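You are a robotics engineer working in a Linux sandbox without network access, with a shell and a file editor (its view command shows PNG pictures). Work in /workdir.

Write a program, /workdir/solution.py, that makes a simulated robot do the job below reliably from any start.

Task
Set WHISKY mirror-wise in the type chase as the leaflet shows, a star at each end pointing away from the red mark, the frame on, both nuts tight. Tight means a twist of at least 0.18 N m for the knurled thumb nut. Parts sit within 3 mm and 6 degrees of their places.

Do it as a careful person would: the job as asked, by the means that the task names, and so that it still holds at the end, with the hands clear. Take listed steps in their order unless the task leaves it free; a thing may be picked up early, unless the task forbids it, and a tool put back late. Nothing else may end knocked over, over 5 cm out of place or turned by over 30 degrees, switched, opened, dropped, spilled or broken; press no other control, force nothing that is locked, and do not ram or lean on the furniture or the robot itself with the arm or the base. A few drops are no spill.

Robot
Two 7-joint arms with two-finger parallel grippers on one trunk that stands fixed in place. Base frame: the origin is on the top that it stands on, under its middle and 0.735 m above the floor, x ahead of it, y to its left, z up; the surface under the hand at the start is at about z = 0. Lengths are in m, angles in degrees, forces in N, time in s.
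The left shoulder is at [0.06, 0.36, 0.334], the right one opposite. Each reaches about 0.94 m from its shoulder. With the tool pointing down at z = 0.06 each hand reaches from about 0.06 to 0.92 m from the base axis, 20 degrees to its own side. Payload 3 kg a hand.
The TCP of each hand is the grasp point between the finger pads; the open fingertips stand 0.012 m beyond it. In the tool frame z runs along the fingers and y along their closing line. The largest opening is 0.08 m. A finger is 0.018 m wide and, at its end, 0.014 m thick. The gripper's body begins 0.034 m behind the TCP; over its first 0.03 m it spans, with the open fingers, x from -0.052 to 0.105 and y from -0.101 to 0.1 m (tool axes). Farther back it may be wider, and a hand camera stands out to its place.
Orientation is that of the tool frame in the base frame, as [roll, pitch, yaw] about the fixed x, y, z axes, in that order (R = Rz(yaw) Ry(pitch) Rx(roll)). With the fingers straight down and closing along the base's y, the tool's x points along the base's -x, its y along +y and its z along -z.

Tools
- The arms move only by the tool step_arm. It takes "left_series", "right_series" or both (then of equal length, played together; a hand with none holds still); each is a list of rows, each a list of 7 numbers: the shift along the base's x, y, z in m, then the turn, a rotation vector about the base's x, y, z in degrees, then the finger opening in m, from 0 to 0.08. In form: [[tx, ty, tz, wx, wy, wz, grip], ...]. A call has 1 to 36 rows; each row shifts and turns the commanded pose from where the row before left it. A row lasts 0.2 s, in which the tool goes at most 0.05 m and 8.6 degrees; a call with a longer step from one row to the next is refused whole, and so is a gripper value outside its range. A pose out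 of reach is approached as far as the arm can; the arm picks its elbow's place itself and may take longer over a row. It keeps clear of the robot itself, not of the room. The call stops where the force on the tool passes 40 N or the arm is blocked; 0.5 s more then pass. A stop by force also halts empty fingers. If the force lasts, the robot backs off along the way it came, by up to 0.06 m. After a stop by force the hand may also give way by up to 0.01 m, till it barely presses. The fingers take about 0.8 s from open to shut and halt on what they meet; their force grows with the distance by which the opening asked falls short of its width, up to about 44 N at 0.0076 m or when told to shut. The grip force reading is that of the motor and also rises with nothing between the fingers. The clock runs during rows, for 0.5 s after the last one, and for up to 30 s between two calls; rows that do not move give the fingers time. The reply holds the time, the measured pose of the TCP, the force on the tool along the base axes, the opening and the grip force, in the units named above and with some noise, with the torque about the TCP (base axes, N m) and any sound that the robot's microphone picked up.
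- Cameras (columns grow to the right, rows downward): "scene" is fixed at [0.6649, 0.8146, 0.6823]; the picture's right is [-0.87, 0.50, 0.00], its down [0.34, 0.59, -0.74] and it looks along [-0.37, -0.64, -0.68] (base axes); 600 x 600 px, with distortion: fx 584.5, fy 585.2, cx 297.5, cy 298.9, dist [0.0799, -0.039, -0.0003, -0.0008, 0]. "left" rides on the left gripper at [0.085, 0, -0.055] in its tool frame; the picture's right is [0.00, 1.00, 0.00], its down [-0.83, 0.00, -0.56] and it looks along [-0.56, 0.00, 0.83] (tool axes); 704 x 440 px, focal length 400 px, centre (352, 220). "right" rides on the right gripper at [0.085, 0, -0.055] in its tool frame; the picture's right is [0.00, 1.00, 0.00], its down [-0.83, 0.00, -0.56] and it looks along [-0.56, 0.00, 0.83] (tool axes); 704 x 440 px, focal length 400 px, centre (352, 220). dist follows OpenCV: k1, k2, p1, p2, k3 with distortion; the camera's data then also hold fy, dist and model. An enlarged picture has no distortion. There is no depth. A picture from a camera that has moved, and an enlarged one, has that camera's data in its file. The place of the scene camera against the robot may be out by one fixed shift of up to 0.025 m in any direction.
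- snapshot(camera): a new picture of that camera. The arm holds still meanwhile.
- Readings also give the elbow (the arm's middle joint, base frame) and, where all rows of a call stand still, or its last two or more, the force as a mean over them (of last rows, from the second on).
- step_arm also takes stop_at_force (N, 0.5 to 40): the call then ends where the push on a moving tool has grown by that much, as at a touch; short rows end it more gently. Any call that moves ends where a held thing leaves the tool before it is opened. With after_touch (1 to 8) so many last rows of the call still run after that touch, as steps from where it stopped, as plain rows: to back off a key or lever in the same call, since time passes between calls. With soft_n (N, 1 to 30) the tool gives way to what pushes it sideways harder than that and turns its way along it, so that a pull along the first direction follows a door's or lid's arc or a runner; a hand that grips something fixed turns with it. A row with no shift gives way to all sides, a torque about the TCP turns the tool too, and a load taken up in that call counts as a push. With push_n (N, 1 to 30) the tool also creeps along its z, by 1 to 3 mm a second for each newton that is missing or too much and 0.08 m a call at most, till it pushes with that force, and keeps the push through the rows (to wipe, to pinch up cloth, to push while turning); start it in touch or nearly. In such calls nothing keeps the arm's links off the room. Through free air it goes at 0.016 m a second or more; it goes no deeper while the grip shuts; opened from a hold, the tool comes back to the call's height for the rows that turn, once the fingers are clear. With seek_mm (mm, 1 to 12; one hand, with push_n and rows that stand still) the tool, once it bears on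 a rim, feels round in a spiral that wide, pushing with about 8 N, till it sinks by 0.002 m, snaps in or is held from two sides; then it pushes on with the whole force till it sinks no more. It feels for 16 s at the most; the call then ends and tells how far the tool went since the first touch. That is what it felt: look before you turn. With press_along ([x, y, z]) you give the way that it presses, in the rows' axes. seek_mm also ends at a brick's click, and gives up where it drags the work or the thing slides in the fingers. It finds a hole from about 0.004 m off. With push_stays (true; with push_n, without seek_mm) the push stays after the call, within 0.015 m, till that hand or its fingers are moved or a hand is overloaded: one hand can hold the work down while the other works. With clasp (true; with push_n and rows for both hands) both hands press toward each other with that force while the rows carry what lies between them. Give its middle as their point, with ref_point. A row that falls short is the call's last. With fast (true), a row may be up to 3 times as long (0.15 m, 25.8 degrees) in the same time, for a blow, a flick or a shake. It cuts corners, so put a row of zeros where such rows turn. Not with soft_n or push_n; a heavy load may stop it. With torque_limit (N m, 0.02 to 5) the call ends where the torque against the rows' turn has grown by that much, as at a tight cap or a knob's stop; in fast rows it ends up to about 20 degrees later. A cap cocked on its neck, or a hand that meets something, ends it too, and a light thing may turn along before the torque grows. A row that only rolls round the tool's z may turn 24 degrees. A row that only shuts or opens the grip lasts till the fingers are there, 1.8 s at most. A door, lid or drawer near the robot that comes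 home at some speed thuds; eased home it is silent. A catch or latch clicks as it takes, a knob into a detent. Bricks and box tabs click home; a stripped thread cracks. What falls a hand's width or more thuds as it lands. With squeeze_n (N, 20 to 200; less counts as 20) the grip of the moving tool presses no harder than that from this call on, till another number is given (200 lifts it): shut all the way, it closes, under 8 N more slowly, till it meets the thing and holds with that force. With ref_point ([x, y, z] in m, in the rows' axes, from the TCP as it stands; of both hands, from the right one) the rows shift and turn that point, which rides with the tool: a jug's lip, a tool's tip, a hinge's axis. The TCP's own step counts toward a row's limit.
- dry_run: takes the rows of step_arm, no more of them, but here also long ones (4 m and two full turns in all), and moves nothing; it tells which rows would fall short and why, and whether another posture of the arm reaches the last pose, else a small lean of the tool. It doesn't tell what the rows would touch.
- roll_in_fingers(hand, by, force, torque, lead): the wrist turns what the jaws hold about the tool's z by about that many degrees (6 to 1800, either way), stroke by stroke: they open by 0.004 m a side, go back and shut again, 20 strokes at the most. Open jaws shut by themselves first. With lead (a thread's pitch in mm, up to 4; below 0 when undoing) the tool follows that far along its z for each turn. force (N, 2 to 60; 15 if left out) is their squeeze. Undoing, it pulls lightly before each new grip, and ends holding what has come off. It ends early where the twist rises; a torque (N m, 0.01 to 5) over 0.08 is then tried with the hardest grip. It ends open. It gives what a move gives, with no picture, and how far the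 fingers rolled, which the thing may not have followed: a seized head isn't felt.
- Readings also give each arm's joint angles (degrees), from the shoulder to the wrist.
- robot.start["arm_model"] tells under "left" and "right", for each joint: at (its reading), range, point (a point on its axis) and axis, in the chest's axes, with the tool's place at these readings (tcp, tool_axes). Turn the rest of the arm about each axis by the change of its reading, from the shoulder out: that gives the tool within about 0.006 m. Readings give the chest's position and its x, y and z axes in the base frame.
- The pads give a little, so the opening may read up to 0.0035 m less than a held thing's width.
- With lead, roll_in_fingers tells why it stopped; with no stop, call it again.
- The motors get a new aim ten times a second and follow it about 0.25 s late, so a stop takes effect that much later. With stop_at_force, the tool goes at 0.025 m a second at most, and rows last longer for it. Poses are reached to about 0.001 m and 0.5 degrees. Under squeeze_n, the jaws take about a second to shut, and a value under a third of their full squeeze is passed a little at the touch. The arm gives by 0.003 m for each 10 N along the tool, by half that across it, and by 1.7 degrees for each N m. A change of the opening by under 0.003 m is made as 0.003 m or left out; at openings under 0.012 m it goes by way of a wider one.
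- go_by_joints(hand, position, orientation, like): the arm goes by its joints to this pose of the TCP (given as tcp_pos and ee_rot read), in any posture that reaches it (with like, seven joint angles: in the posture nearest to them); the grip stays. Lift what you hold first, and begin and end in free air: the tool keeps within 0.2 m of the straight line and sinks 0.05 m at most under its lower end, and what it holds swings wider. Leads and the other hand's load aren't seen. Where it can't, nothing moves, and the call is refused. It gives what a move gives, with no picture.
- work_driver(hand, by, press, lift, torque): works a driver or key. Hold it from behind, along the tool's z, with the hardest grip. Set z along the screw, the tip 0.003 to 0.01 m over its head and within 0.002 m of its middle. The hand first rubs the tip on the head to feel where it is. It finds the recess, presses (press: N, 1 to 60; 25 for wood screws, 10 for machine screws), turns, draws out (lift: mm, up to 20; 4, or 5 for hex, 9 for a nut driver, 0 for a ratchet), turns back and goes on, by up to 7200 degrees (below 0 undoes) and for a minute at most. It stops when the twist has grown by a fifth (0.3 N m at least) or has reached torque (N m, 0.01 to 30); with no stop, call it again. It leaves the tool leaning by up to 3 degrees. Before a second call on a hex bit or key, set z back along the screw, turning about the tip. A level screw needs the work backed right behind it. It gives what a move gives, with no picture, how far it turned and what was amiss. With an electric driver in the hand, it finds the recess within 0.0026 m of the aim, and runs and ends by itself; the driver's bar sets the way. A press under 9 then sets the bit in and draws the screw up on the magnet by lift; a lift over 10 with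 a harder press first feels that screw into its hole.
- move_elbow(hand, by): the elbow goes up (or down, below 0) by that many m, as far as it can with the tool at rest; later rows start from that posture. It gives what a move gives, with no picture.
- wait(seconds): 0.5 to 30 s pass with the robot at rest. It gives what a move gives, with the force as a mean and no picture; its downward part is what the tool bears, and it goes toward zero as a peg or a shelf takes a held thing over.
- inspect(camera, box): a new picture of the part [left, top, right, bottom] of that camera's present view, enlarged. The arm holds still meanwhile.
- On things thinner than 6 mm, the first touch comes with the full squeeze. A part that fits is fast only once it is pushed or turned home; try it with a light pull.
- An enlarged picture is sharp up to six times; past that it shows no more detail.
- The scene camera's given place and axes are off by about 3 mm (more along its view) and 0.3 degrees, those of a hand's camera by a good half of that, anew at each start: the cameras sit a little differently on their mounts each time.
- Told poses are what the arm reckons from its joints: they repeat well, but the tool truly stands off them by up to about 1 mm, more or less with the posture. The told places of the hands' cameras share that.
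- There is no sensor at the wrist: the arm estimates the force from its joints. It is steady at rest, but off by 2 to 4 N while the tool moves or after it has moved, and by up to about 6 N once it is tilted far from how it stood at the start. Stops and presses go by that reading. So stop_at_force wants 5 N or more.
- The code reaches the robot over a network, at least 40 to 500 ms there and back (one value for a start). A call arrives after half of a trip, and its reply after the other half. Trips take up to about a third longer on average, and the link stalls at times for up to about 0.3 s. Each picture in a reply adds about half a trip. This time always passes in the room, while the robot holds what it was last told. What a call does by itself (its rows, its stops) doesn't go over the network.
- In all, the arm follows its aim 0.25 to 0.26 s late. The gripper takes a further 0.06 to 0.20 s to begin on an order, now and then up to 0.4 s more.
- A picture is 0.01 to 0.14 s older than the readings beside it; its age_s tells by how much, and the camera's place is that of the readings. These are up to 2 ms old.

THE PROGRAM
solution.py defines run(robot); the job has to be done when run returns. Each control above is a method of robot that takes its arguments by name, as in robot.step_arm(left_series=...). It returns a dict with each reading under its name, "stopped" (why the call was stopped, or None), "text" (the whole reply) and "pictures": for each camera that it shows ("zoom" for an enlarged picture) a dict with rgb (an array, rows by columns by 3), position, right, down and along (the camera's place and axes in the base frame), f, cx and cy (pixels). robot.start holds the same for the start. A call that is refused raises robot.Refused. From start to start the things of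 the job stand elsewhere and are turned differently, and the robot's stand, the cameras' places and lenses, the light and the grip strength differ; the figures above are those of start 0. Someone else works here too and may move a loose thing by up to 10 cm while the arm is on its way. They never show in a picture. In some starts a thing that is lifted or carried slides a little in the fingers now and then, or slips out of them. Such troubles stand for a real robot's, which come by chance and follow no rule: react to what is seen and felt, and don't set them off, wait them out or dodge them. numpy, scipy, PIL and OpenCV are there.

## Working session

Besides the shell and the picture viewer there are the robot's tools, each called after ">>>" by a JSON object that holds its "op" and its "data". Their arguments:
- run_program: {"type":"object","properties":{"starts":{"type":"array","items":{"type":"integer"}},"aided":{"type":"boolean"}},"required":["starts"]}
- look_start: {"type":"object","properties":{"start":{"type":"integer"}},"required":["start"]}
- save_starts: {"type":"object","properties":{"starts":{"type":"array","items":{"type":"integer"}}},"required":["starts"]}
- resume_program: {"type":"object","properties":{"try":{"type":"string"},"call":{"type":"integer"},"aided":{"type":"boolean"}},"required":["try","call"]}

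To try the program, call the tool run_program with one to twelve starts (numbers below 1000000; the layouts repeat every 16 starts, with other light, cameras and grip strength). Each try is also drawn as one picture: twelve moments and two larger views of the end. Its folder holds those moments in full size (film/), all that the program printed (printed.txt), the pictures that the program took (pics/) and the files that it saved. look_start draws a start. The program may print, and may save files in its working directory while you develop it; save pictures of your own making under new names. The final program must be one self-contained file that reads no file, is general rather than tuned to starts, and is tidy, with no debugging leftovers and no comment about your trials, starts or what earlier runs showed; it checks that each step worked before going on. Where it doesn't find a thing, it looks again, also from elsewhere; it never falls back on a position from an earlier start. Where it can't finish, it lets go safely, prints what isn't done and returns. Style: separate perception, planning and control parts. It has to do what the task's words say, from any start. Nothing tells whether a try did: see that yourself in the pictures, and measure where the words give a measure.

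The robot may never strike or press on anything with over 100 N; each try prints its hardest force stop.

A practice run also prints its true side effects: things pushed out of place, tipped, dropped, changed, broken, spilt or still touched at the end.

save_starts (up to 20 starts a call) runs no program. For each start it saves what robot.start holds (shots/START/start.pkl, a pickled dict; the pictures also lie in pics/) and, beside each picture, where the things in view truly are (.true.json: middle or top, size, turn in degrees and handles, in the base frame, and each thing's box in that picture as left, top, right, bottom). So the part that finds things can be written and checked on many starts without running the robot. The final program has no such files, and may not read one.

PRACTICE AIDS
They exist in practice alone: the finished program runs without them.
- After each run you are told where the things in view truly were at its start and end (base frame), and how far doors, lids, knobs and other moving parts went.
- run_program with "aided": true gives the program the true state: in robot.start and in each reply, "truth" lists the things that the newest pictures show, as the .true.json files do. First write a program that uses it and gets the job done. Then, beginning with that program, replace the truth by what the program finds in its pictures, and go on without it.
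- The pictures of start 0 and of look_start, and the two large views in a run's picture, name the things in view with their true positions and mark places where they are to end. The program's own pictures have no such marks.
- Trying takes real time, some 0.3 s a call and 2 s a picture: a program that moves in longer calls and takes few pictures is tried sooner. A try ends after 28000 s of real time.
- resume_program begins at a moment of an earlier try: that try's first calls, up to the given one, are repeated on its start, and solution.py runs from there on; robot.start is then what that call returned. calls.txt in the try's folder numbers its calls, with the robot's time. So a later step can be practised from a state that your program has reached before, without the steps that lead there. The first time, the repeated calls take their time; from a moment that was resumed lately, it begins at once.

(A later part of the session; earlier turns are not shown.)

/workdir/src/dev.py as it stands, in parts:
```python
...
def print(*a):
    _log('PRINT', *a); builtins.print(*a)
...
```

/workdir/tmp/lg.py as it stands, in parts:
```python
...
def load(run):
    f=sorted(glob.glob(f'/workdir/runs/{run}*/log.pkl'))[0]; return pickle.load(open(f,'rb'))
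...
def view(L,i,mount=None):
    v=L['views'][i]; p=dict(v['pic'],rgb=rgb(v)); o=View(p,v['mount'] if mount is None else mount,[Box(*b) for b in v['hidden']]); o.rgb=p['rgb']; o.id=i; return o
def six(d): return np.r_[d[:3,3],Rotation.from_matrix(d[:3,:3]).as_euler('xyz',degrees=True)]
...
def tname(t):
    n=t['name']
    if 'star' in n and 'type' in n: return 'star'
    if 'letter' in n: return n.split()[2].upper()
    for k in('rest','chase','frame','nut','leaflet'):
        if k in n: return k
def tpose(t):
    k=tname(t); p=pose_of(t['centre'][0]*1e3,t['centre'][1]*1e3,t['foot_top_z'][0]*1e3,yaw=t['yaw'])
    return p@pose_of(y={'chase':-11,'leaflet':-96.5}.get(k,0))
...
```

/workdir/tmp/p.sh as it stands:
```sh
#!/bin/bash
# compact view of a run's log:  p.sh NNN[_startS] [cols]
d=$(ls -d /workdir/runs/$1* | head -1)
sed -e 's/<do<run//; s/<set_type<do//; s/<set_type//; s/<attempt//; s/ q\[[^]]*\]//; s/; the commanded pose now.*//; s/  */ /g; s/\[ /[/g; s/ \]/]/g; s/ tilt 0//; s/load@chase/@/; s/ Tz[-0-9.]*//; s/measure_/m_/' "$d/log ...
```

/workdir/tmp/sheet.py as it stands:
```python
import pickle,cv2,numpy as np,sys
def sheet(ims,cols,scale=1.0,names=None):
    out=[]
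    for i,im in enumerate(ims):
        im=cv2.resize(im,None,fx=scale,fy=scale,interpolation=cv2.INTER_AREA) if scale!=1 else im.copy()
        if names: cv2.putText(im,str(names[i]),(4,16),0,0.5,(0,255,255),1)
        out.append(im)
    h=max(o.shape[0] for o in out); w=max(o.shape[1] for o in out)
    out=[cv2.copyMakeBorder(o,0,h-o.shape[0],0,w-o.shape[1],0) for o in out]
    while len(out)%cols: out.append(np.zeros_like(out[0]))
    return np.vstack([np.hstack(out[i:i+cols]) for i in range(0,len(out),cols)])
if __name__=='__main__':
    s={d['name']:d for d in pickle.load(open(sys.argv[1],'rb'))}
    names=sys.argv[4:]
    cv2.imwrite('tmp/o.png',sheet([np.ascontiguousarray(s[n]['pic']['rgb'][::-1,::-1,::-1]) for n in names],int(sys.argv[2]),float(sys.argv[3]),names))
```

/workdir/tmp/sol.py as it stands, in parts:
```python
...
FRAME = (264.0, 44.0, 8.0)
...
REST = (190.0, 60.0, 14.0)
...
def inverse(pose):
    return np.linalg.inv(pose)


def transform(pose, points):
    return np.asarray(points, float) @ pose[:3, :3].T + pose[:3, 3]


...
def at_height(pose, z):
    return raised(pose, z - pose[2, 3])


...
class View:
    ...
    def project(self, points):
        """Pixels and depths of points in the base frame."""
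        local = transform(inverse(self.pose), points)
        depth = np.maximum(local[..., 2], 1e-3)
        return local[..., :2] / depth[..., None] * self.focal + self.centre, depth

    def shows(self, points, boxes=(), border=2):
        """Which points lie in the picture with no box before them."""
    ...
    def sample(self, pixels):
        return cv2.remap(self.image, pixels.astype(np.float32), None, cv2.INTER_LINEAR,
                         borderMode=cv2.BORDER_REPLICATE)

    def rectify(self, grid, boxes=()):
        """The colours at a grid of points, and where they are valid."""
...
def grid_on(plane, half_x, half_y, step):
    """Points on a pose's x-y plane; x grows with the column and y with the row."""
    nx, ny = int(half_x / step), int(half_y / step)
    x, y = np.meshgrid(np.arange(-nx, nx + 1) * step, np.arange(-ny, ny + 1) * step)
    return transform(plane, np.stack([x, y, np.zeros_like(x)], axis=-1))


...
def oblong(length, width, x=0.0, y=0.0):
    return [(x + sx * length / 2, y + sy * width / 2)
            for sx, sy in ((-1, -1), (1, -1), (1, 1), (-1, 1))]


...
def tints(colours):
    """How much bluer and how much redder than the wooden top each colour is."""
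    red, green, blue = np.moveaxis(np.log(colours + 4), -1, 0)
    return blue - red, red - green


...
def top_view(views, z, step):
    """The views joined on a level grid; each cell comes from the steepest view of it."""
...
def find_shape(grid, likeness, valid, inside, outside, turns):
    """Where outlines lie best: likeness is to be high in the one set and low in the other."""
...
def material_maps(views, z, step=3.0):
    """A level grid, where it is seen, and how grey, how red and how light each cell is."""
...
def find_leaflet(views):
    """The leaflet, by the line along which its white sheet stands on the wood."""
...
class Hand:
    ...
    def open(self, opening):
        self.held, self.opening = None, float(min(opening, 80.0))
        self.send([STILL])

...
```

```bash
cd /workdir; cp -r src src_v6; tmp/p.sh 043_start43 210 | awk '/check_line/{f=1} f' | grep -v "find_frame\|m_member" | head -120
```

```text
 fit74 chase m_chase<check_line<set_frame move [-0.3 -0.38 -0.24 0. 0. -0.02] support [0.68 0.8 0.7 0.71 0.68 0.81] truth 0.2 0.2 -0.2 yaw -0.4
#292 503s l follow<go_by<travel n7 [537.1 204.9 100.2] h-123.2 p-0.1 F[-0.6, -0.5, -0.8] w60.5 
 fit83 frame m_upright<take<take_any move [-0.13 -0.22 0. 0. -0. 0.17] support [0.82 0.61 0.8 0.52 0.83 0.65] truth 0.1 0.1 0.0 yaw -0.1
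#294 506s l follow<take<take_any n4 [537.3 203.7 69.3] h-123.3 p-0.2 F[1.2, 1.5, 0.4] w60.5 
#295 508s l feel_to<take<take_any n10 [537.2 204.5 28.1] h-123.3 p0.4 F[0.7, 1.3, 1.2] w60.5 
#296 510s l shut<take<take_any n2 [537.2 204.5 28.1] h-123.3 p0.4 F[0.9, 1.1, 1.3] w43.7 
DROPTRUTH [('frame', [523, 187, 18], 0), ('rest', [525, 186, 7], 0)]
#299 512s l lift<take<take_any n7 [537.1 203.9 84.2] h-123.3 p0.4 F[1.1, 0.8, -1.7] w15.4 !
PRINT Setback: the frame slipped out of the fingers.
#300 515s l open<recover n1 [536.9 204. 84.6] h-123.3 p0.3 F[0.9, 1.1, -1.7] w23.0 
#301 516s l lift<recover n3 [536.7 204.1 99.7] h-123.3 p0.3 F[0.4, 0.5, -1.4] w23.0 
#303 520s l follow<go_by<travel n14 [440.3 209.6 394.3] h-45.1 p0.2 F[-0.4, 0.7, -0.3] w79.8 
#306 523s l follow<go_by<travel n8 [288.1 122.2 357.3] h-44.9 p33.8 F[0.9, 0.5, 0.9] w79.8 
#312 528s l follow<go_by<travel n8 [408.2 242. 356.7] h-44.9 p34.0 F[0.5, -0.7, -0.7] w79.8 
#318 533s l follow<go_by<travel n8 [528.5 361.7 356.5] h-45.1 p34.2 F[-0.4, 0.0, 0.1] w79.8 
 fit84 chase confirm<locate_fixtures<survey move [0.16 0.28 0. -0. 0. -0.02] support [0.6 0.76 0.62 0.76 0.6 0.77] truth 0.4 0.5 0.0 yaw -0.4
 fit85 frame confirm<find_in_place<locate_fixtures move [-1.67 0.49 -0. -0. 0. -0.07] support [0.37 0.22 0.27 0.27 0.26 0.17] truth 60.8 -131.6 8.5 yaw -11.5
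 seen chase 0.88 [378.17 207.04 0. 0. 0. -134.4] truth 0.4 0.5 0.0 yaw -0.4
 seen leaflet 1.00 [545.95 95.2 0. 0. 0. -135.11] truth 0.6 9.3 0.0 yaw -0.1
 seen nut 0.82 [237.54 99.33 0. -0. 0. -0.] truth 0.5 -0.6 0.0 yaw -3.0
 seen nut 0.68 [326.59 -35.45 0. 0. 0. -0.] truth -0.2 0.7 0.0 yaw -3.0
 seen frame 0.77 [523.35 186.93 14. 0. -0. 57.49] truth -0.1 0.3 0.0 yaw 0.5
#324 544s l follow<go_by<travel n16 [393.2 222.7 110.1] h-134.2 p-0.1 F[-0.3, -0.1, 0.0] w79.8 
 fit88 chase m_chase<check_line<set_frame move [-0.05 -0.22 0.2 0. 0. 0.02] support [0.73 0.8 0.71 0.72 0.66 0.81] truth 0.3 0.3 0.2 yaw -0.4
#327 554s l follow<go_by<travel n7 [535.1 205.7 100.8] h-122.7 p-0.2 F[-0.3, -0.7, -0.5] w59.6 
 fit97 frame m_upright<take<take_any move [-0.05 -0.24 0. 0. -0. 0.13] support [0.77 0.6 0.74 0.49 0.76 0.64] truth -0.2 0.1 0.0 yaw 0.6
#329 557s l follow<take<take_any n4 [535.3 205.6 69.9] h-122.7 p0.3 F[0.3, 0.6, 0.1] w59.6 
#330 560s l feel_to<take<take_any n11 [535.3 205.6 27.5] h-122.2 p-0.3 F[-0.3, 2.2, -1.1] w59.6 
#331 561s l shut<take<take_any n2 [535.2 205.6 27.6] h-122.2 p-0.2 F[-0.5, 2.2, -1.1] w43.7 
#332 563s l lift<take<take_any n7 [534.8 205.5 100.3] h-122.2 p-0.2 F[-0.3, 1.2, -1.5] w43.7 @ [-86.83 117.88 86.38 -0.1 -0.2 12.17] 
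DROPTRUTH [('chase', [386, 200, 22], 0), ('star', [325, 154, 30], 0), ('Y', [415, 245, 30], 0), ('K', [400, 230, 30], 0), ('S', [387, 216, 30], 0), ('I', [376, 205, 30], 0), ('H', [362, 191, 30], 0), ('W', [343
#336 565s l follow<go_by<travel n7 [410.1 219.4 100.4] h-132.8 p0.2 F[0.4, 0.0, -1.1] w15.4 !
PRINT Setback: the frame slipped out of the fingers.
#337 568s l open<recover n1 [410. 219.4 100.] h-132.8 p0.2 F[0.3, 0.6, -1.0] w23.0 
#339 572s l follow<go_by<travel n15 [439.5 209.5 395.7] h-45.1 p0.0 F[-0.8, -0.3, -1.0] w79.5 
#342 575s l follow<go_by<travel n8 [288.7 122.5 356.9] h-44.8 p33.8 F[0.2, -0.3, -0.9] w79.5 
#348 580s l follow<go_by<travel n8 [408. 241.7 356.7] h-44.8 p34.0 F[0.5, 0.9, 1.3] w79.5 
#354 585s l follow<go_by<travel n8 [528. 362.3 356.9] h-45.3 p34.5 F[1.1, 0.6, 1.3] w79.5 
 fit98 chase confirm<locate_fixtures<survey move [0.1 0.16 0. -0. 0. -0.04] support [0.6 0.75 0.62 0.78 0.6 0.74] truth 0.4 0.4 0.0 yaw -0.4
 fit99 frame confirm<find_in_place<locate_fixtures move [-1.08 0.54 0. 0. -0. -0.07] support [0.37 0.24 0.31 0.29 0.3 0.17] truth 32.4 -73.2 22.5 yaw -7.5 tilt 16
 seen chase 0.88 [378.09 207.04 0. 0. 0. -134.41] truth 0.4 0.4 0.0 yaw -0.4
 seen leaflet 1.00 [545.95 95.2 0. 0. 0. -135.11] truth 0.6 9.3 0.0 yaw -0.1
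 seen nut 0.83 [237.59 99.47 0. -0. 0. -0.] truth 0.4 -0.6 0.0 yaw -3.0
 seen nut 0.69 [326.7 -35.72 0. 0. 0. -0.] truth -0.2 1.0 0.0 yaw -3.0
 seen frame FALLEN 0.86 [456.28 189.31 6.08 15.75 -0.14 52.86] truth 0.2 -0.8 6.1 yaw -0.1 tilt 16
#360 597s l follow<go_by<travel n16 [393.6 221.9 109.5] h-134.5 p-0.1 F[0.0, 1.3, 0.0] w79.5 
 fit102 chase m_chase<check_line<set_frame move [-0.3 -0.21 -0.17 0. 0. 0.04] support [0.64 0.74 0.63 0.68 0.65 0.79] truth 0.1 0.2 -0.2 yaw -0.4
#363 608s l follow<go_by<travel n28 [469.8 179.3 99.9] h53.1 p-0.5 F[-1.3, 0.1, -1.3] w18.2 
 fit111 frame m_fallen<take<take_any move [-0.41 -0. -0.12 0.28 0.15 0.01] support [0.85 0.89 0.86 0.67 0.87 0.86] truth 0.6 -0.8 6.0 yaw -0.1 tilt 16
#365 610s l follow<take<take_any n4 [469. 178.7 69.1] h53.1 p0.1 F[0.1, 0.8, 1.1] w18.2 
#366 613s l feel_to<take<take_any n13 [469.5 178.4 26.3] h52.6 p0.2 F[0.7, 0.6, 2.0] w18.2 stopped in row 12 (left hand): the force on the tool changed by as much as was asked
PRINT Setback: the fingers met something beside the frame.
#367 614s l open<recover n1 [469.6 178.3 26.4] h52.6 p0.1 F[1.2, 0.4, 2.0] w26.0 
#368 616s l lift<recover n7 [468.9 178.8 100.1] h52.6 p0.2 F[-0.5, -0.8, -1.5] w26.3 
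#370 620s l follow<go_by<travel n16 [440.5 210.5 394.8] h-45.0 p0.2 F[1.2, 1.3, -0.1] w80.1 
#373 623s l follow<go_by<travel n8 [287.4 121.6 357.] h-45.1 p33.8 F[2.6, 0.6, 1.1] w80.1 
#379 629s l follow<go_by<travel n8 [408.9 242.2 357.3] h-45.1 p33.8 F[0.0, -0.1, 0.9] w80.1 
#385 634s l follow<go_by<travel n8 [527.9 361.3 356.2] h-45.0 p33.9 F[-1.0, 0.5, 1.1] w80.1 
 fit112 chase confirm<locate_fixtures<survey move [0.15 0.2 0. -0. 0. -0.04] support [0.61 0.73 0.63 0.77 0.6 0.74] truth 0.3 0.4 0.0 yaw -0.4
 fit113 frame confirm<find_in_place<locate_fixtures move [-1.84 0.64 -0. -0. -0. -0.18] support [0.35 0.23 0.27 0.28 0.25 0.18] truth 31.3 -69.4 22.5 yaw -7.6 tilt 18
 seen chase 0.88 [378.19 207.16 0. 0. 0. -134.41] truth 0.3 0.4 0.0 yaw -0.4
 seen leaflet 1.00 [545.95 95.2 0. 0. 0. -135.11] truth 0.6 9.3 0.0 yaw -0.1
 seen nut 0.84 [237.62 99.6 0. -0. 0. -0.] truth 0.3 -0.5 0.0 yaw -3.0
 seen nut 0.70 [326.52 -35.55 0. 0. -0. 0.] truth -0.1 0.7 0.0 yaw -3.0
 seen frame FALLEN 0.83 [452.89 192.01 6.44 17.76 -0.13 52.63] truth -0.1 -1.5 6.4 yaw -0.4 tilt 18
#391 645s l follow<go_by<travel n16 [393.5 223.1 110.4] h-134.2 p0.3 F[-0.4, 0.6, 0.1] w80.1 
 fit116 chase m_chase<check_line<set_frame move [-0.1 -0.29 -0.03 0. 0. 0.05] support [0.57 0.69 0.64 0.65 0.68 0.77] truth 0.2 0.1 -0.0 yaw -0.4
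#394 656s l follow<go_by<travel n28 [466. 181.6 100.1] h52.5 p0.0 F[-0.9, 0.5, -1.0] w18.2 
 fit125 frame m_fallen<take<take_any move [-1.15 0.34 0.9 0.44 0.18 0.] support [0.87 0.91 0.89 0.7 0.91 0.88] truth 1.0 -1.6 7.4 yaw -0.3 tilt 18
#396 658s l follow<take<take_any n4 [465.8 181.6 70.2] h52.6 p-0.0 F[0.1, -0.2, -0.5] w18.2 
#397 661s l feel_to<take<take_any n13 [466.2 181.4 15.] h52.6 p-0.0 F[1.0, -0.3, 0.1] w18.2 
#398 663s l shut<take<take_any n2 [466.3 181. 15.6] h53.0 p0.0 F[2.1, -0.6, 2.3] w11.5 
#399 665s l lift<take<take_any n8 [466.1 181.2 99.3] h52.9 p0.0 F[0.0, -0.5, -3.3] w10.4 @ [-40.69 64.63 86.99 5.11 -0.13 -172.75] 
 fit126 frame m_load<set_down<fetch move [0. 1.18 0.91 -0.23 0.04 -0.1] support [0. 0.67 0.73 0.37 0.71 0.71] truth 0.1 -0.1 4.0 yaw -0.2 tilt 7
 fit127 frame m_load<set_down<fetch move [0. 1.28 0.16 2.23 0.02 -0.24] support [0. 0.73 0.74 0.41 0.67 0.73] truth 0.1 -0.3 3.3 yaw -0.3 tilt 7
#402 670s l follow<go_by<travel n19 [196. 29. 99.2] h-65.3 p-0.1 F[-0.1, 1.1, -2.3] w10.4 @ [240.25 0.2 85.48 0.11 -0.23 69.06] 
#403 674s l feel_to<set_down<fetch n17 [195.9 29.8 26.3] h-64.8 p0.2 F[0.8, -0.4, -0.3] w10.4 @ [239.6 -0.6 12.66 0.41 0.07 69.56] 
#404 677s l feel_to<set_down<fetch n9 [195.9 28.6 14.2] h-65.4 p-0.0 F[-0.8, 0.7, 4.2] w10.4 @ [240.63 0.41 0.45 0.01 -0.13 68.96] 
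#405 678s l open<set_down<fetch n1 [195.9 28.5 14.4] h-65.3 p-0.1 F[-0.7, -0.2, 1.8] w26.6 
#406 681s l lift<set_down<fetch n8 [195.7 29.1 98.4] h-65.3 p-0.1 F[0.3, 0.1, -1.9] w26.6 
#408 685s l follow<go_by<travel n16 [440.2 209.6 395.1] h-45.2 p-0.0 F[-0.5, -0.3, -1.5] w80.1 
#411 688s l follow<go_by<travel n8 [288.6 121.7 356.7] h-44.9 p34.2 F[2.1, 0.4, 2.1] w80.1 
#417 693s l follow<go_by<travel n8 [407.7 242.3 356.8] h-44.8 p33.7 F[0.3, -0.8, 0.8] w80.1 
#423 699s l follow<go_by<travel n8 [527.9 361.7 356.7] h-45.0 p34.1 F[0.3, 0.7, -0.7] w80.1 
 fit128 chase confirm<locate_fixtures<survey move [0.11 0.26 0. -0. 0. -0.02] support [0.61 0.75 0.62 0.75 0.6 0.75] truth 0.3 0.4 0.0 yaw -0.4
 fit129 frame confirm<find_in_place<locate_fixtures move [-1.55 0.6 -0. -0. 0. -0.17] support [0.36 0.23 0.25 0.27 0.23 0.18] truth 84.4 -225.2 22.5 yaw -69.5
#429 707s l follow<go_by<travel n12 [407.2 553.6 356.4] h19.8 p34.1 F[2.8, 0.5, -0.5] w80.1 
#435 714s l follow<go_by<travel n9 [329.6 681.6 450.6] h49.8 p0.0 F[0.5, 0.1, -0.6] w80.1 
#438 718s r follow<go_by<travel n10 [272.4 -27.7 357.3] h55.0 p33.9 F[0.7, 0.1, -1.1] w79.5 
#444 728s r follow<go_by<travel n10 [359.3 -220.2 479.5] h25.1 p0.0 F[0.8, -0.7, -0.3] w79.5 
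#446 732s l follow<go_by<travel n13 [618.7 510.7 356.9] h15.1 p33.9 F[2.3, 0.8, 1.0] w80.1 
#452 740s l follow<go_by<travel n16 [218.9 673.9 357.1] h60.3 p34.0 F[2.5, 1.7, 0.3] w80.1 
 seen chase 0.88 [378.16 207.17 0. 0. 0. -134.38] truth 0.3 0.4 0.0 yaw -0.4
 seen leaflet 1.00 [545.95 95.2 0. 0. 0. -135.11] 
 seen nut 0.85 [237.46 99.38 0. -0. 0. -0.] truth 0.4 -0.7 0.0 yaw -3.0
 seen nut 0.71 [326.67 -35.46 0. 0. 0. -0.] truth -0.3 0.7 0.0 yaw -3.0
PRINT Setback: no frame was found that a hand can take.
#457 746s l open<recover n1 [219.1 673.9 357.] h60.2 p34.0 F[2.4, 1.7, 0.4] w80.1 
#459 751s l follow<go_by<travel n19 [440.5 210.4 394.9] h-45.2 p0.1 F[-0.1, 1.2, -0.6] w80.1 
#462 753s l follow<go_by<travel n8 [288.3 121.7 357.3] h-45.0 p34.0 F[1.7, 1.8, 1.9] w80.1 
#468 759s l follow<go_by<travel n8 [408.2 242.5 356.9] h-45.0 p34.0 F[0.4, -1.3, 1.6] w80.1 
#474 764s l follow<go_by<travel n8 [528.2 361.8 355.9] h-45.1 p34.0 F[0.8, -0.3, 1.8] w80.1 
 fit130 chase confirm<locate_fixtures<survey move [-0.08 0.19 0. -0. 0. -0.04] support [0.6 0.79 0.62 0.79 0.6 0.79] truth 0.2 0.6 0.0 yaw -0.4
 fit131 frame confirm<find_in_place<locate_fixtures move [-1.07 0.45 0. 0. -0. -0.01] support [0.37 0.23 0.26 0.28 0.24 0.17] truth 84.2 -224.9 22.5 yaw -69.4
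#480 773s l follow<go_by<travel n12 [407.4 553.2 357.] h20.0 p34.0 F[3.2, -0.2, 0.5] w80.1 
#486 780s l follow<go_by<travel n9 [329.7 681.4 450.6] h50.0 p0.0 F[1.2, 0.0, -1.6] w80.1 
#488 782s r follow<go_by<travel n10 [273.1 -27.7 357.] h54.8 p33.9 F[0.6, 1.2, -1.0] w79.5 
#494 792s r follow<go_by<travel n10 [359.2 -220.7 479.9] h25.0 p0.1 F[0.4, 0.5, -1.0] w79.5 
#496 795s l follow<go_by<travel n13 [618.9 510.8 356.9] h15.2 p34.0 F[0.3, 1.9, -1.1] w80.1 
#502 804s l follow<go_by<travel n16 [219.2 673.3 357.2] h59.7 p34.0 F[1.9, 0.6, -0.5] w80.1 
 seen chase 0.88 [378.35 207.09 0. 0. 0. -134.41] truth 0.2 0.6 0.0 yaw -0.4
 seen leaflet 1.00 [545.95 95.2 0. 0. 0. -135.11] 
 seen nut 0.84 [237.69 99.57 0. -0. 0. -0.] truth 0.3 -0.4 0.0 yaw -3.0
 seen nut 0.67 [326.81 -35.71 0. 0. 0. -0.] truth -0.3 1.0 0.0 yaw -3.0
#508 815s l follow<go_by<travel n29 [393.9 223.5 109.6] h-134.3 p-0.3 F[1.7, 0.8, -1.3] w80.1 
 fit132 chase m_chase<check_line<set_frame move [-0.33 -0.44 0.04 0. 0. 0.03] support [0.56 0.81 0.64 0.69 0.65 0.81] truth -0.1 0.1 0.0 yaw -0.4
PRINT Setback: no frame was found that a hand can take.
#510 816s l open<recover n1 [393.9 223.7 109.7] h-134.3 p-0.3 F[1.6, 0.7, -1.3] w80.1 
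#512 820s l follow<go_by<travel n15 [440.4 209.7 395.1] h-45.3 p0.1 F[0.0, 1.4, -0.6] w80.1 
#515 823s l follow<go_by<travel n8 [288.3 122. 356.6] h-44.9 p34.0 F[1.4, -0.2, 1.2] w80.1 
```

View /workdir/runs/043_start43/film.png

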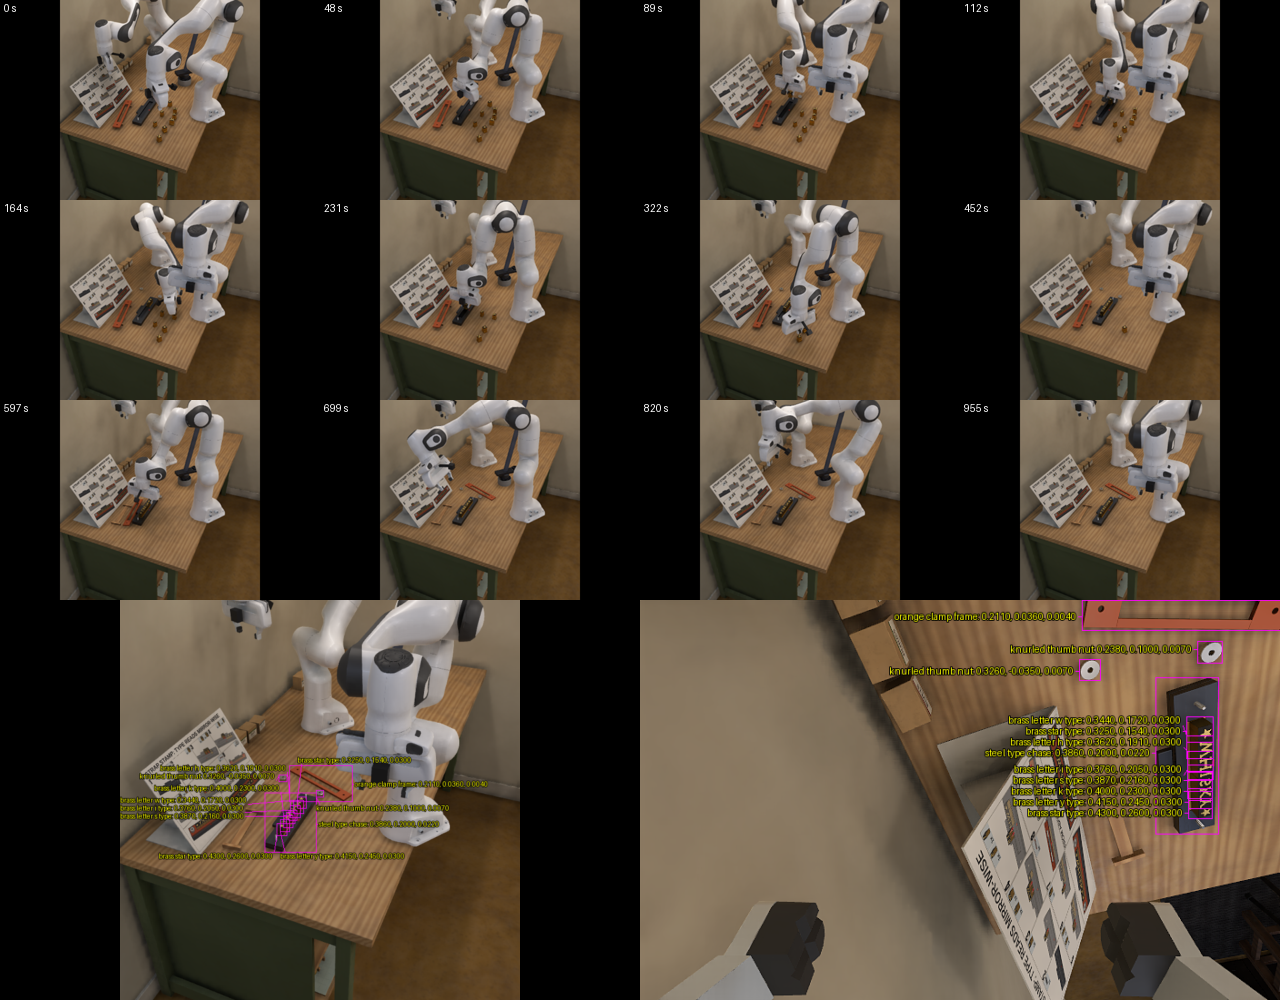

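```bash
cd /workdir; for d in runs/042_* runs/043_*; do echo -n "$d "; grep -m1 "seen leaflet" $d/log.txt | sed 's/.*truth//'; done; grep -n "view .* survey" runs/043_start43/log.txt | sed -n '17,26p'; cat > tmp/t18.py <<'EOF'
from lg import *
L=load('043_start43')
ids=[i for i,v in enumerate(L['views']) if 406<v['call']<457]; print(ids)
V=[view(L,i) for i in ids]
for n in (4,6,len(V)):
    grid, valid, _, red, _ = material_maps(V[:n], REST[2] + FRAME[2])
    length, width = FRAME[:2]
    inside = [oblong(length - 4, 7, y=side * 16.5) for side in (-1, 1)]
    inside += [oblong(36, width - 4, x=side * 111) for side in (-1, 1)]
    outside = [oblong(length, 8, y=side * (width / 2 + 9)) for side in (-1, 1)]
    outside += 3 * [oblong(8, width, x=side * (length / 2 + 9)) for side in (-1, 1)]
    pose, score = find_shape(grid, red, valid, inside, outside, range(0, 180, 3)); print(n,six(pose),score)
g,c,val=top_view(V,22,3.0)
cv2.imwrite('/workdir/tmp/o.png',cv2.resize(np.hstack([c[...,::-1],np.dstack([red*255]*3)]),None,fx=1.5,fy=1.5))
EOF
python3 tmp/t18.py
```

```text
runs/042_start32  -1.0 -1.1 -0.0 yaw 0.5 tilt 0
runs/042_start33  0.2 -0.3 -0.0 yaw 0.2 tilt 0
runs/042_start34  4.0 -1.2 0.0 yaw 0.3 tilt 0
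runs/042_start35    seen leaflet 0.97 [ 634.38  173.68   -0.      0.      0.   -136.79] 
runs/042_start36    seen leaflet 0.99 [ 531.85   74.45   -0.      0.     -0.   -137.23] 
runs/042_start37    seen leaflet 0.95 [ 552.52   89.64   -0.      0.     -0.   -130.12] 
runs/042_start38  -7.3 -1.5 -0.0 yaw -0.3 tilt 0
runs/042_start39  3.4 2.0 0.0 yaw 0.1 tilt 0
runs/043_start36    seen leaflet 0.99 [ 532.6    74.97    0.      0.     -0.   -137.25] 
runs/043_start38  -7.4 -1.7 -0.0 yaw -0.2 tilt 0
runs/043_start40  5.6 0.7 0.0 yaw 0.3 tilt 0
runs/043_start41  0.1 8.1 -0.0 yaw -0.6 tilt 0
runs/043_start42  6.8 0.1 -0.0 yaw -0.0 tilt 0
runs/043_start43  0.6 9.3 0.0 yaw -0.1 tilt 0
runs/043_start44  -2.7 9.5 0.0 yaw -0.5 tilt 0
runs/043_start45    seen leaflet 0.97 [ 556.     82.26   -0.     -0.      0.   -136.27] 
runs/043_start46    seen leaflet 0.95 [ 539.38   65.02    0.      0.     -0.   -135.5 ] 
runs/043_start47  -7.4 -0.6 -0.0 yaw -0.0 tilt 0
runs/043_start54  -3.9 5.6 -0.0 yaw -0.1 tilt 0
runs/043_start59  -6.1 -0.3 0.0 yaw -0.2 tilt 0
[68, 69, 70, 71, 72, 73, 74, 75]
4 [ 231.97 -218.02    0.      0.      0.    108.  ] 0.3049069941043854
6 [866.38 418.12   0.     0.     0.   162.  ] 0.2721588611602783
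8 [ 36.68 438.58   0.     0.     0.   150.  ] 0.25248414278030396[ WARN:0@6.098] global loadsave.cpp:1063 imwrite_ Unsupported depth image for selected encoder is fallbacked to CV_8U.
```

View /workdir/tmp/o.png

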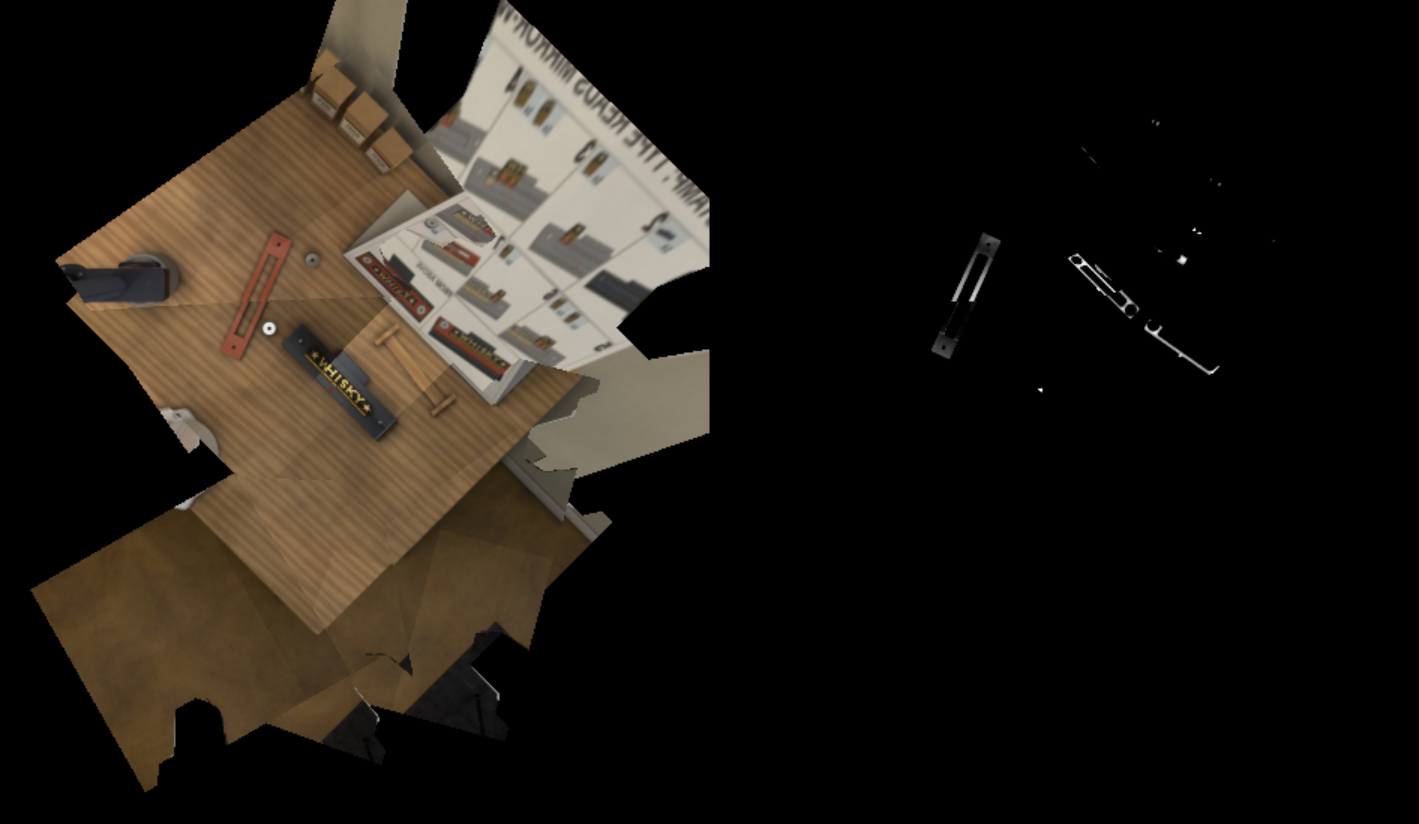

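```bash
cd /workdir; cat > tmp/t19.py <<'EOF'
from lg import *
# collect surveys: first four views of each survey, with truth
out=[]
for d in sorted(glob.glob('/workdir/runs/04[23]_*')+glob.glob('/workdir/runs/03[489]_*')+glob.glob('/workdir/runs/04[01]_*')):
    if not glob.glob(d+'/log.pkl'): continue
    L=load(d.split('/')[-1]); W=L['views']; n=0
    for i,v in enumerate(W):
        if v['who'].startswith('look<survey') and i+3<len(W) and all(W[i+k]['who'].startswith('look_sharply') for k in(1,2,3)):
            T={}
            for k in range(4):
                for t in W[i+k]['truth']: T[tname(t)]=t
            out.append(dict(run=d.split('/')[-1],i=i,views=W[i:i+4],T=T,first=n==0)); n+=1
print(len(out)); pickle.dump(out,open('/workdir/tmp/surveys.pkl','wb'))
for s in out:
    if 'frame' not in s['T']: continue
    t=s['T']['frame']
    if not(s['first'] or t['centre'][2]<0.01) or t['tilt']>2: continue
    V=[view(s,i) for i in range(4)]; p=tpose(t)
    grid, valid, _, red, _ = material_maps(V, 22)
    g,c,val=top_view(V,22,3.0); cool,rd=tints(c); warm=val&(cool<=np.median(cool[val])); m=np.median(rd[warm]); mc=np.median(cool[warm])
    pts=transform(p,[(x,y,8) for x in range(-120,121,20) for y in(-16.5,16.5)])
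    res=[]
    for v in V:
        ok=v.shows(pts)
        if ok.sum()>5:
            cc,rr=tints(v.sample(v.project(pts)[0][None])); res.append(f"{np.percentile(rr[0][ok]-m,10):.2f}/{np.median(rr[0][ok]-m):.2f}(c{np.median(cc[0][ok]-mc):.2f})")
    print(s['run'],s['i'],round(p[2,3]),'wood sd',np.round(np.percentile(rd[warm]-m,[5,95]),2),*res)
EOF
python3 tmp/t19.py
```

```text
126
034_start12 0 14 wood sd [-0.03  0.06] 0.41/0.45(c-0.52) 0.35/0.41(c-0.35) 0.43/0.47(c-0.61) 0.35/0.40(c-0.41)
034_start7 0 14 wood sd [-0.04  0.07] 0.40/0.47(c-0.62) 0.47/0.48(c-0.66) 0.45/0.48(c-0.65) 0.33/0.41(c-0.43)
034_start8 0 14 wood sd [-0.04  0.07] 0.37/0.40(c-0.45) 0.44/0.47(c-0.67) 0.38/0.42(c-0.46) 0.37/0.40(c-0.43)
034_start9 0 14 wood sd [-0.03  0.09] 0.31/0.35(c-0.39) 0.40/0.45(c-0.56) 0.39/0.44(c-0.54) 0.19/0.39(c-0.39)
038_start0 0 14 wood sd [-0.03  0.07] 0.38/0.42(c-0.50) 0.38/0.43(c-0.48) 0.39/0.45(c-0.54) 0.35/0.38(c-0.36)
038_start1 0 14 wood sd [-0.03  0.11] 0.44/0.48(c-0.65) 0.50/0.52(c-0.78) 0.25/0.50(c-0.75) 0.36/0.43(c-0.52)
038_start14 0 14 wood sd [-0.02  0.08] 0.41/0.45(c-0.53) 0.40/0.44(c-0.51) 0.41/0.45(c-0.59) 0.40/0.42(c-0.46)
038_start15 0 14 wood sd [-0.03  0.06] 0.40/0.44(c-0.51) 0.34/0.40(c-0.37) 0.41/0.44(c-0.57) 0.37/0.41(c-0.44)
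039_start1 7 0 wood sd [-0.03  0.1 ] 0.39/0.46(c-0.56) 0.33/0.39(c-0.35) 0.30/0.34(c-0.26)
041_start15 7 0 wood sd [-0.03  0.05] 0.31/0.38(c-0.33) 0.38/0.41(c-0.42) 0.37/0.40(c-0.39)
042_start32 0 14 wood sd [-0.02  0.05] 0.36/0.42(c-0.49) 0.41/0.46(c-0.56) 0.38/0.45(c-0.57) 0.32/0.36(c-0.33)
042_start33 0 14 wood sd [-0.03  0.05] 0.44/0.46(c-0.61) -0.11/0.46(c-0.58) 0.45/0.48(c-0.65) 0.40/0.45(c-0.58)
042_start34 0 14 wood sd [-0.03  0.09] 0.39/0.42(c-0.49) 0.40/0.47(c-0.62) 0.41/0.44(c-0.55) 0.36/0.39(c-0.39)
042_start35 0 14 wood sd [-0.04  0.08] 0.43/0.44(c-0.60) 0.48/0.49(c-0.69) 0.45/0.48(c-0.66) 0.39/0.46(c-0.58)
042_start36 0 14 wood sd [-0.02  0.07] 0.36/0.42(c-0.43) 0.43/0.46(c-0.61) 0.38/0.44(c-0.54) 0.35/0.39(c-0.38)
042_start37 0 14 wood sd [-0.03  0.08] 0.41/0.46(c-0.60) 0.46/0.49(c-0.69) 0.37/0.45(c-0.61) 0.35/0.40(c-0.39)
042_start38 0 14 wood sd [-0.03  0.07] 0.40/0.44(c-0.54) -0.24/0.41(c-0.37) 0.12/0.47(c-0.62) 0.37/0.44(c-0.52)
042_start39 0 14 wood sd [-0.03  0.06] 0.41/0.45(c-0.58) 0.43/0.44(c-0.51) 0.45/0.48(c-0.64) 0.37/0.42(c-0.52)
043_start36 0 14 wood sd [-0.02  0.07] 0.37/0.42(c-0.44) 0.43/0.45(c-0.60) 0.38/0.44(c-0.53) 0.35/0.39(c-0.37)
043_start38 0 14 wood sd [-0.03  0.07] 0.40/0.43(c-0.52) -0.24/0.41(c-0.36) 0.12/0.47(c-0.61) 0.37/0.43(c-0.51)
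043_start40 0 14 wood sd [-0.03  0.09] 0.40/0.42(c-0.50) 0.45/0.47(c-0.63) 0.40/0.43(c-0.51) 0.40/0.43(c-0.49)
043_start41 0 14 wood sd [-0.03  0.08] 0.40/0.44(c-0.52) 0.39/0.46(c-0.60) 0.41/0.45(c-0.57) 0.39/0.41(c-0.46)
043_start42 0 14 wood sd [-0.02  0.06] 0.39/0.43(c-0.49) 0.43/0.46(c-0.61) 0.39/0.46(c-0.58) 0.37/0.40(c-0.41)
043_start43 0 14 wood sd [-0.02  0.07] 0.42/0.45(c-0.54) 0.43/0.46(c-0.56) 0.43/0.46(c-0.59) 0.39/0.41(c-0.47)
043_start43 68 0 wood sd [-0.02  0.05] 0.33/0.39(c-0.39) 0.27/0.31(c-0.21) 0.32/0.36(c-0.32)
043_start43 76 0 wood sd [-0.02  0.05] 0.35/0.39(c-0.40) 0.28/0.32(c-0.22) 0.31/0.36(c-0.31)
043_start43 85 0 wood sd [-0.02  0.05] 0.35/0.40(c-0.40) 0.28/0.32(c-0.22) 0.33/0.37(c-0.32)
043_start43 94 0 wood sd [-0.02  0.06] 0.35/0.41(c-0.43) 0.28/0.32(c-0.22) 0.32/0.37(c-0.32)
043_start44 0 14 wood sd [-0.03  0.06] 0.39/0.41(c-0.48) 0.35/0.41(c-0.42) 0.44/0.47(c-0.62) 0.38/0.42(c-0.48)
043_start45 0 14 wood sd [-0.02  0.09] 0.31/0.36(c-0.39) 0.29/0.40(c-0.51) 0.33/0.40(c-0.49) 0.16/0.37(c-0.33)
043_start46 0 14 wood sd [-0.05  0.1 ] 0.42/0.44(c-0.53) 0.35/0.41(c-0.38) 0.42/0.45(c-0.57) 0.40/0.42(c-0.46)
043_start47 0 14 wood sd [-0.03  0.08] 0.37/0.43(c-0.50) 0.40/0.43(c-0.46) 0.37/0.44(c-0.56) 0.31/0.35(c-0.32)
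043_start54 0 14 wood sd [-0.03  0.06] 0.44/0.46(c-0.60) -0.10/0.46(c-0.55) 0.46/0.48(c-0.68) 0.35/0.43(c-0.51)
043_start59 0 14 wood sd [-0.03  0.06] 0.41/0.43(c-0.52) 0.43/0.48(c-0.61) 0.40/0.45(c-0.58) 0.37/0.39(c-0.42)
```

```bash
cd /workdir; cat > tmp/t20.py <<'EOF'
from lg import *
S=pickle.load(open('/workdir/tmp/surveys.pkl','rb'))
ims=[];names=[]
for s in S:
    if s['first'] and s['run'] in('043_start43','043_start44','043_start42'):
        V=[view(s,i) for i in range(4)]; lf=find_leaflet(V); tp=at_height(tpose(s['T']['leaflet']),0)
        print(s['run'],six(inverse(tp)@lf.pose))
        for v in (V[0],V[2]):
            g=grid_on(tp,240,30,0.5); c,ok=v.rectify(g); c=np.ascontiguousarray(c[::-1,:,::-1]).astype(np.uint8)
            c[60,::8]=(0,0,255); y=60-int(round(six(inverse(tp)@lf.pose)[1]*2)); c[y,::8]=(0,255,0)
            ims.append(c)
cv2.imwrite('/workdir/tmp/o.png',np.vstack(ims))
EOF
python3 tmp/t20.py
```

```text
043_start42 [ 6.8   0.08 -0.    0.    0.   -0.  ]
043_start43 [ 0.6   9.35  0.    0.    0.   -0.11]
043_start44 [-2.75  9.46  0.    0.    0.   -0.53]
```

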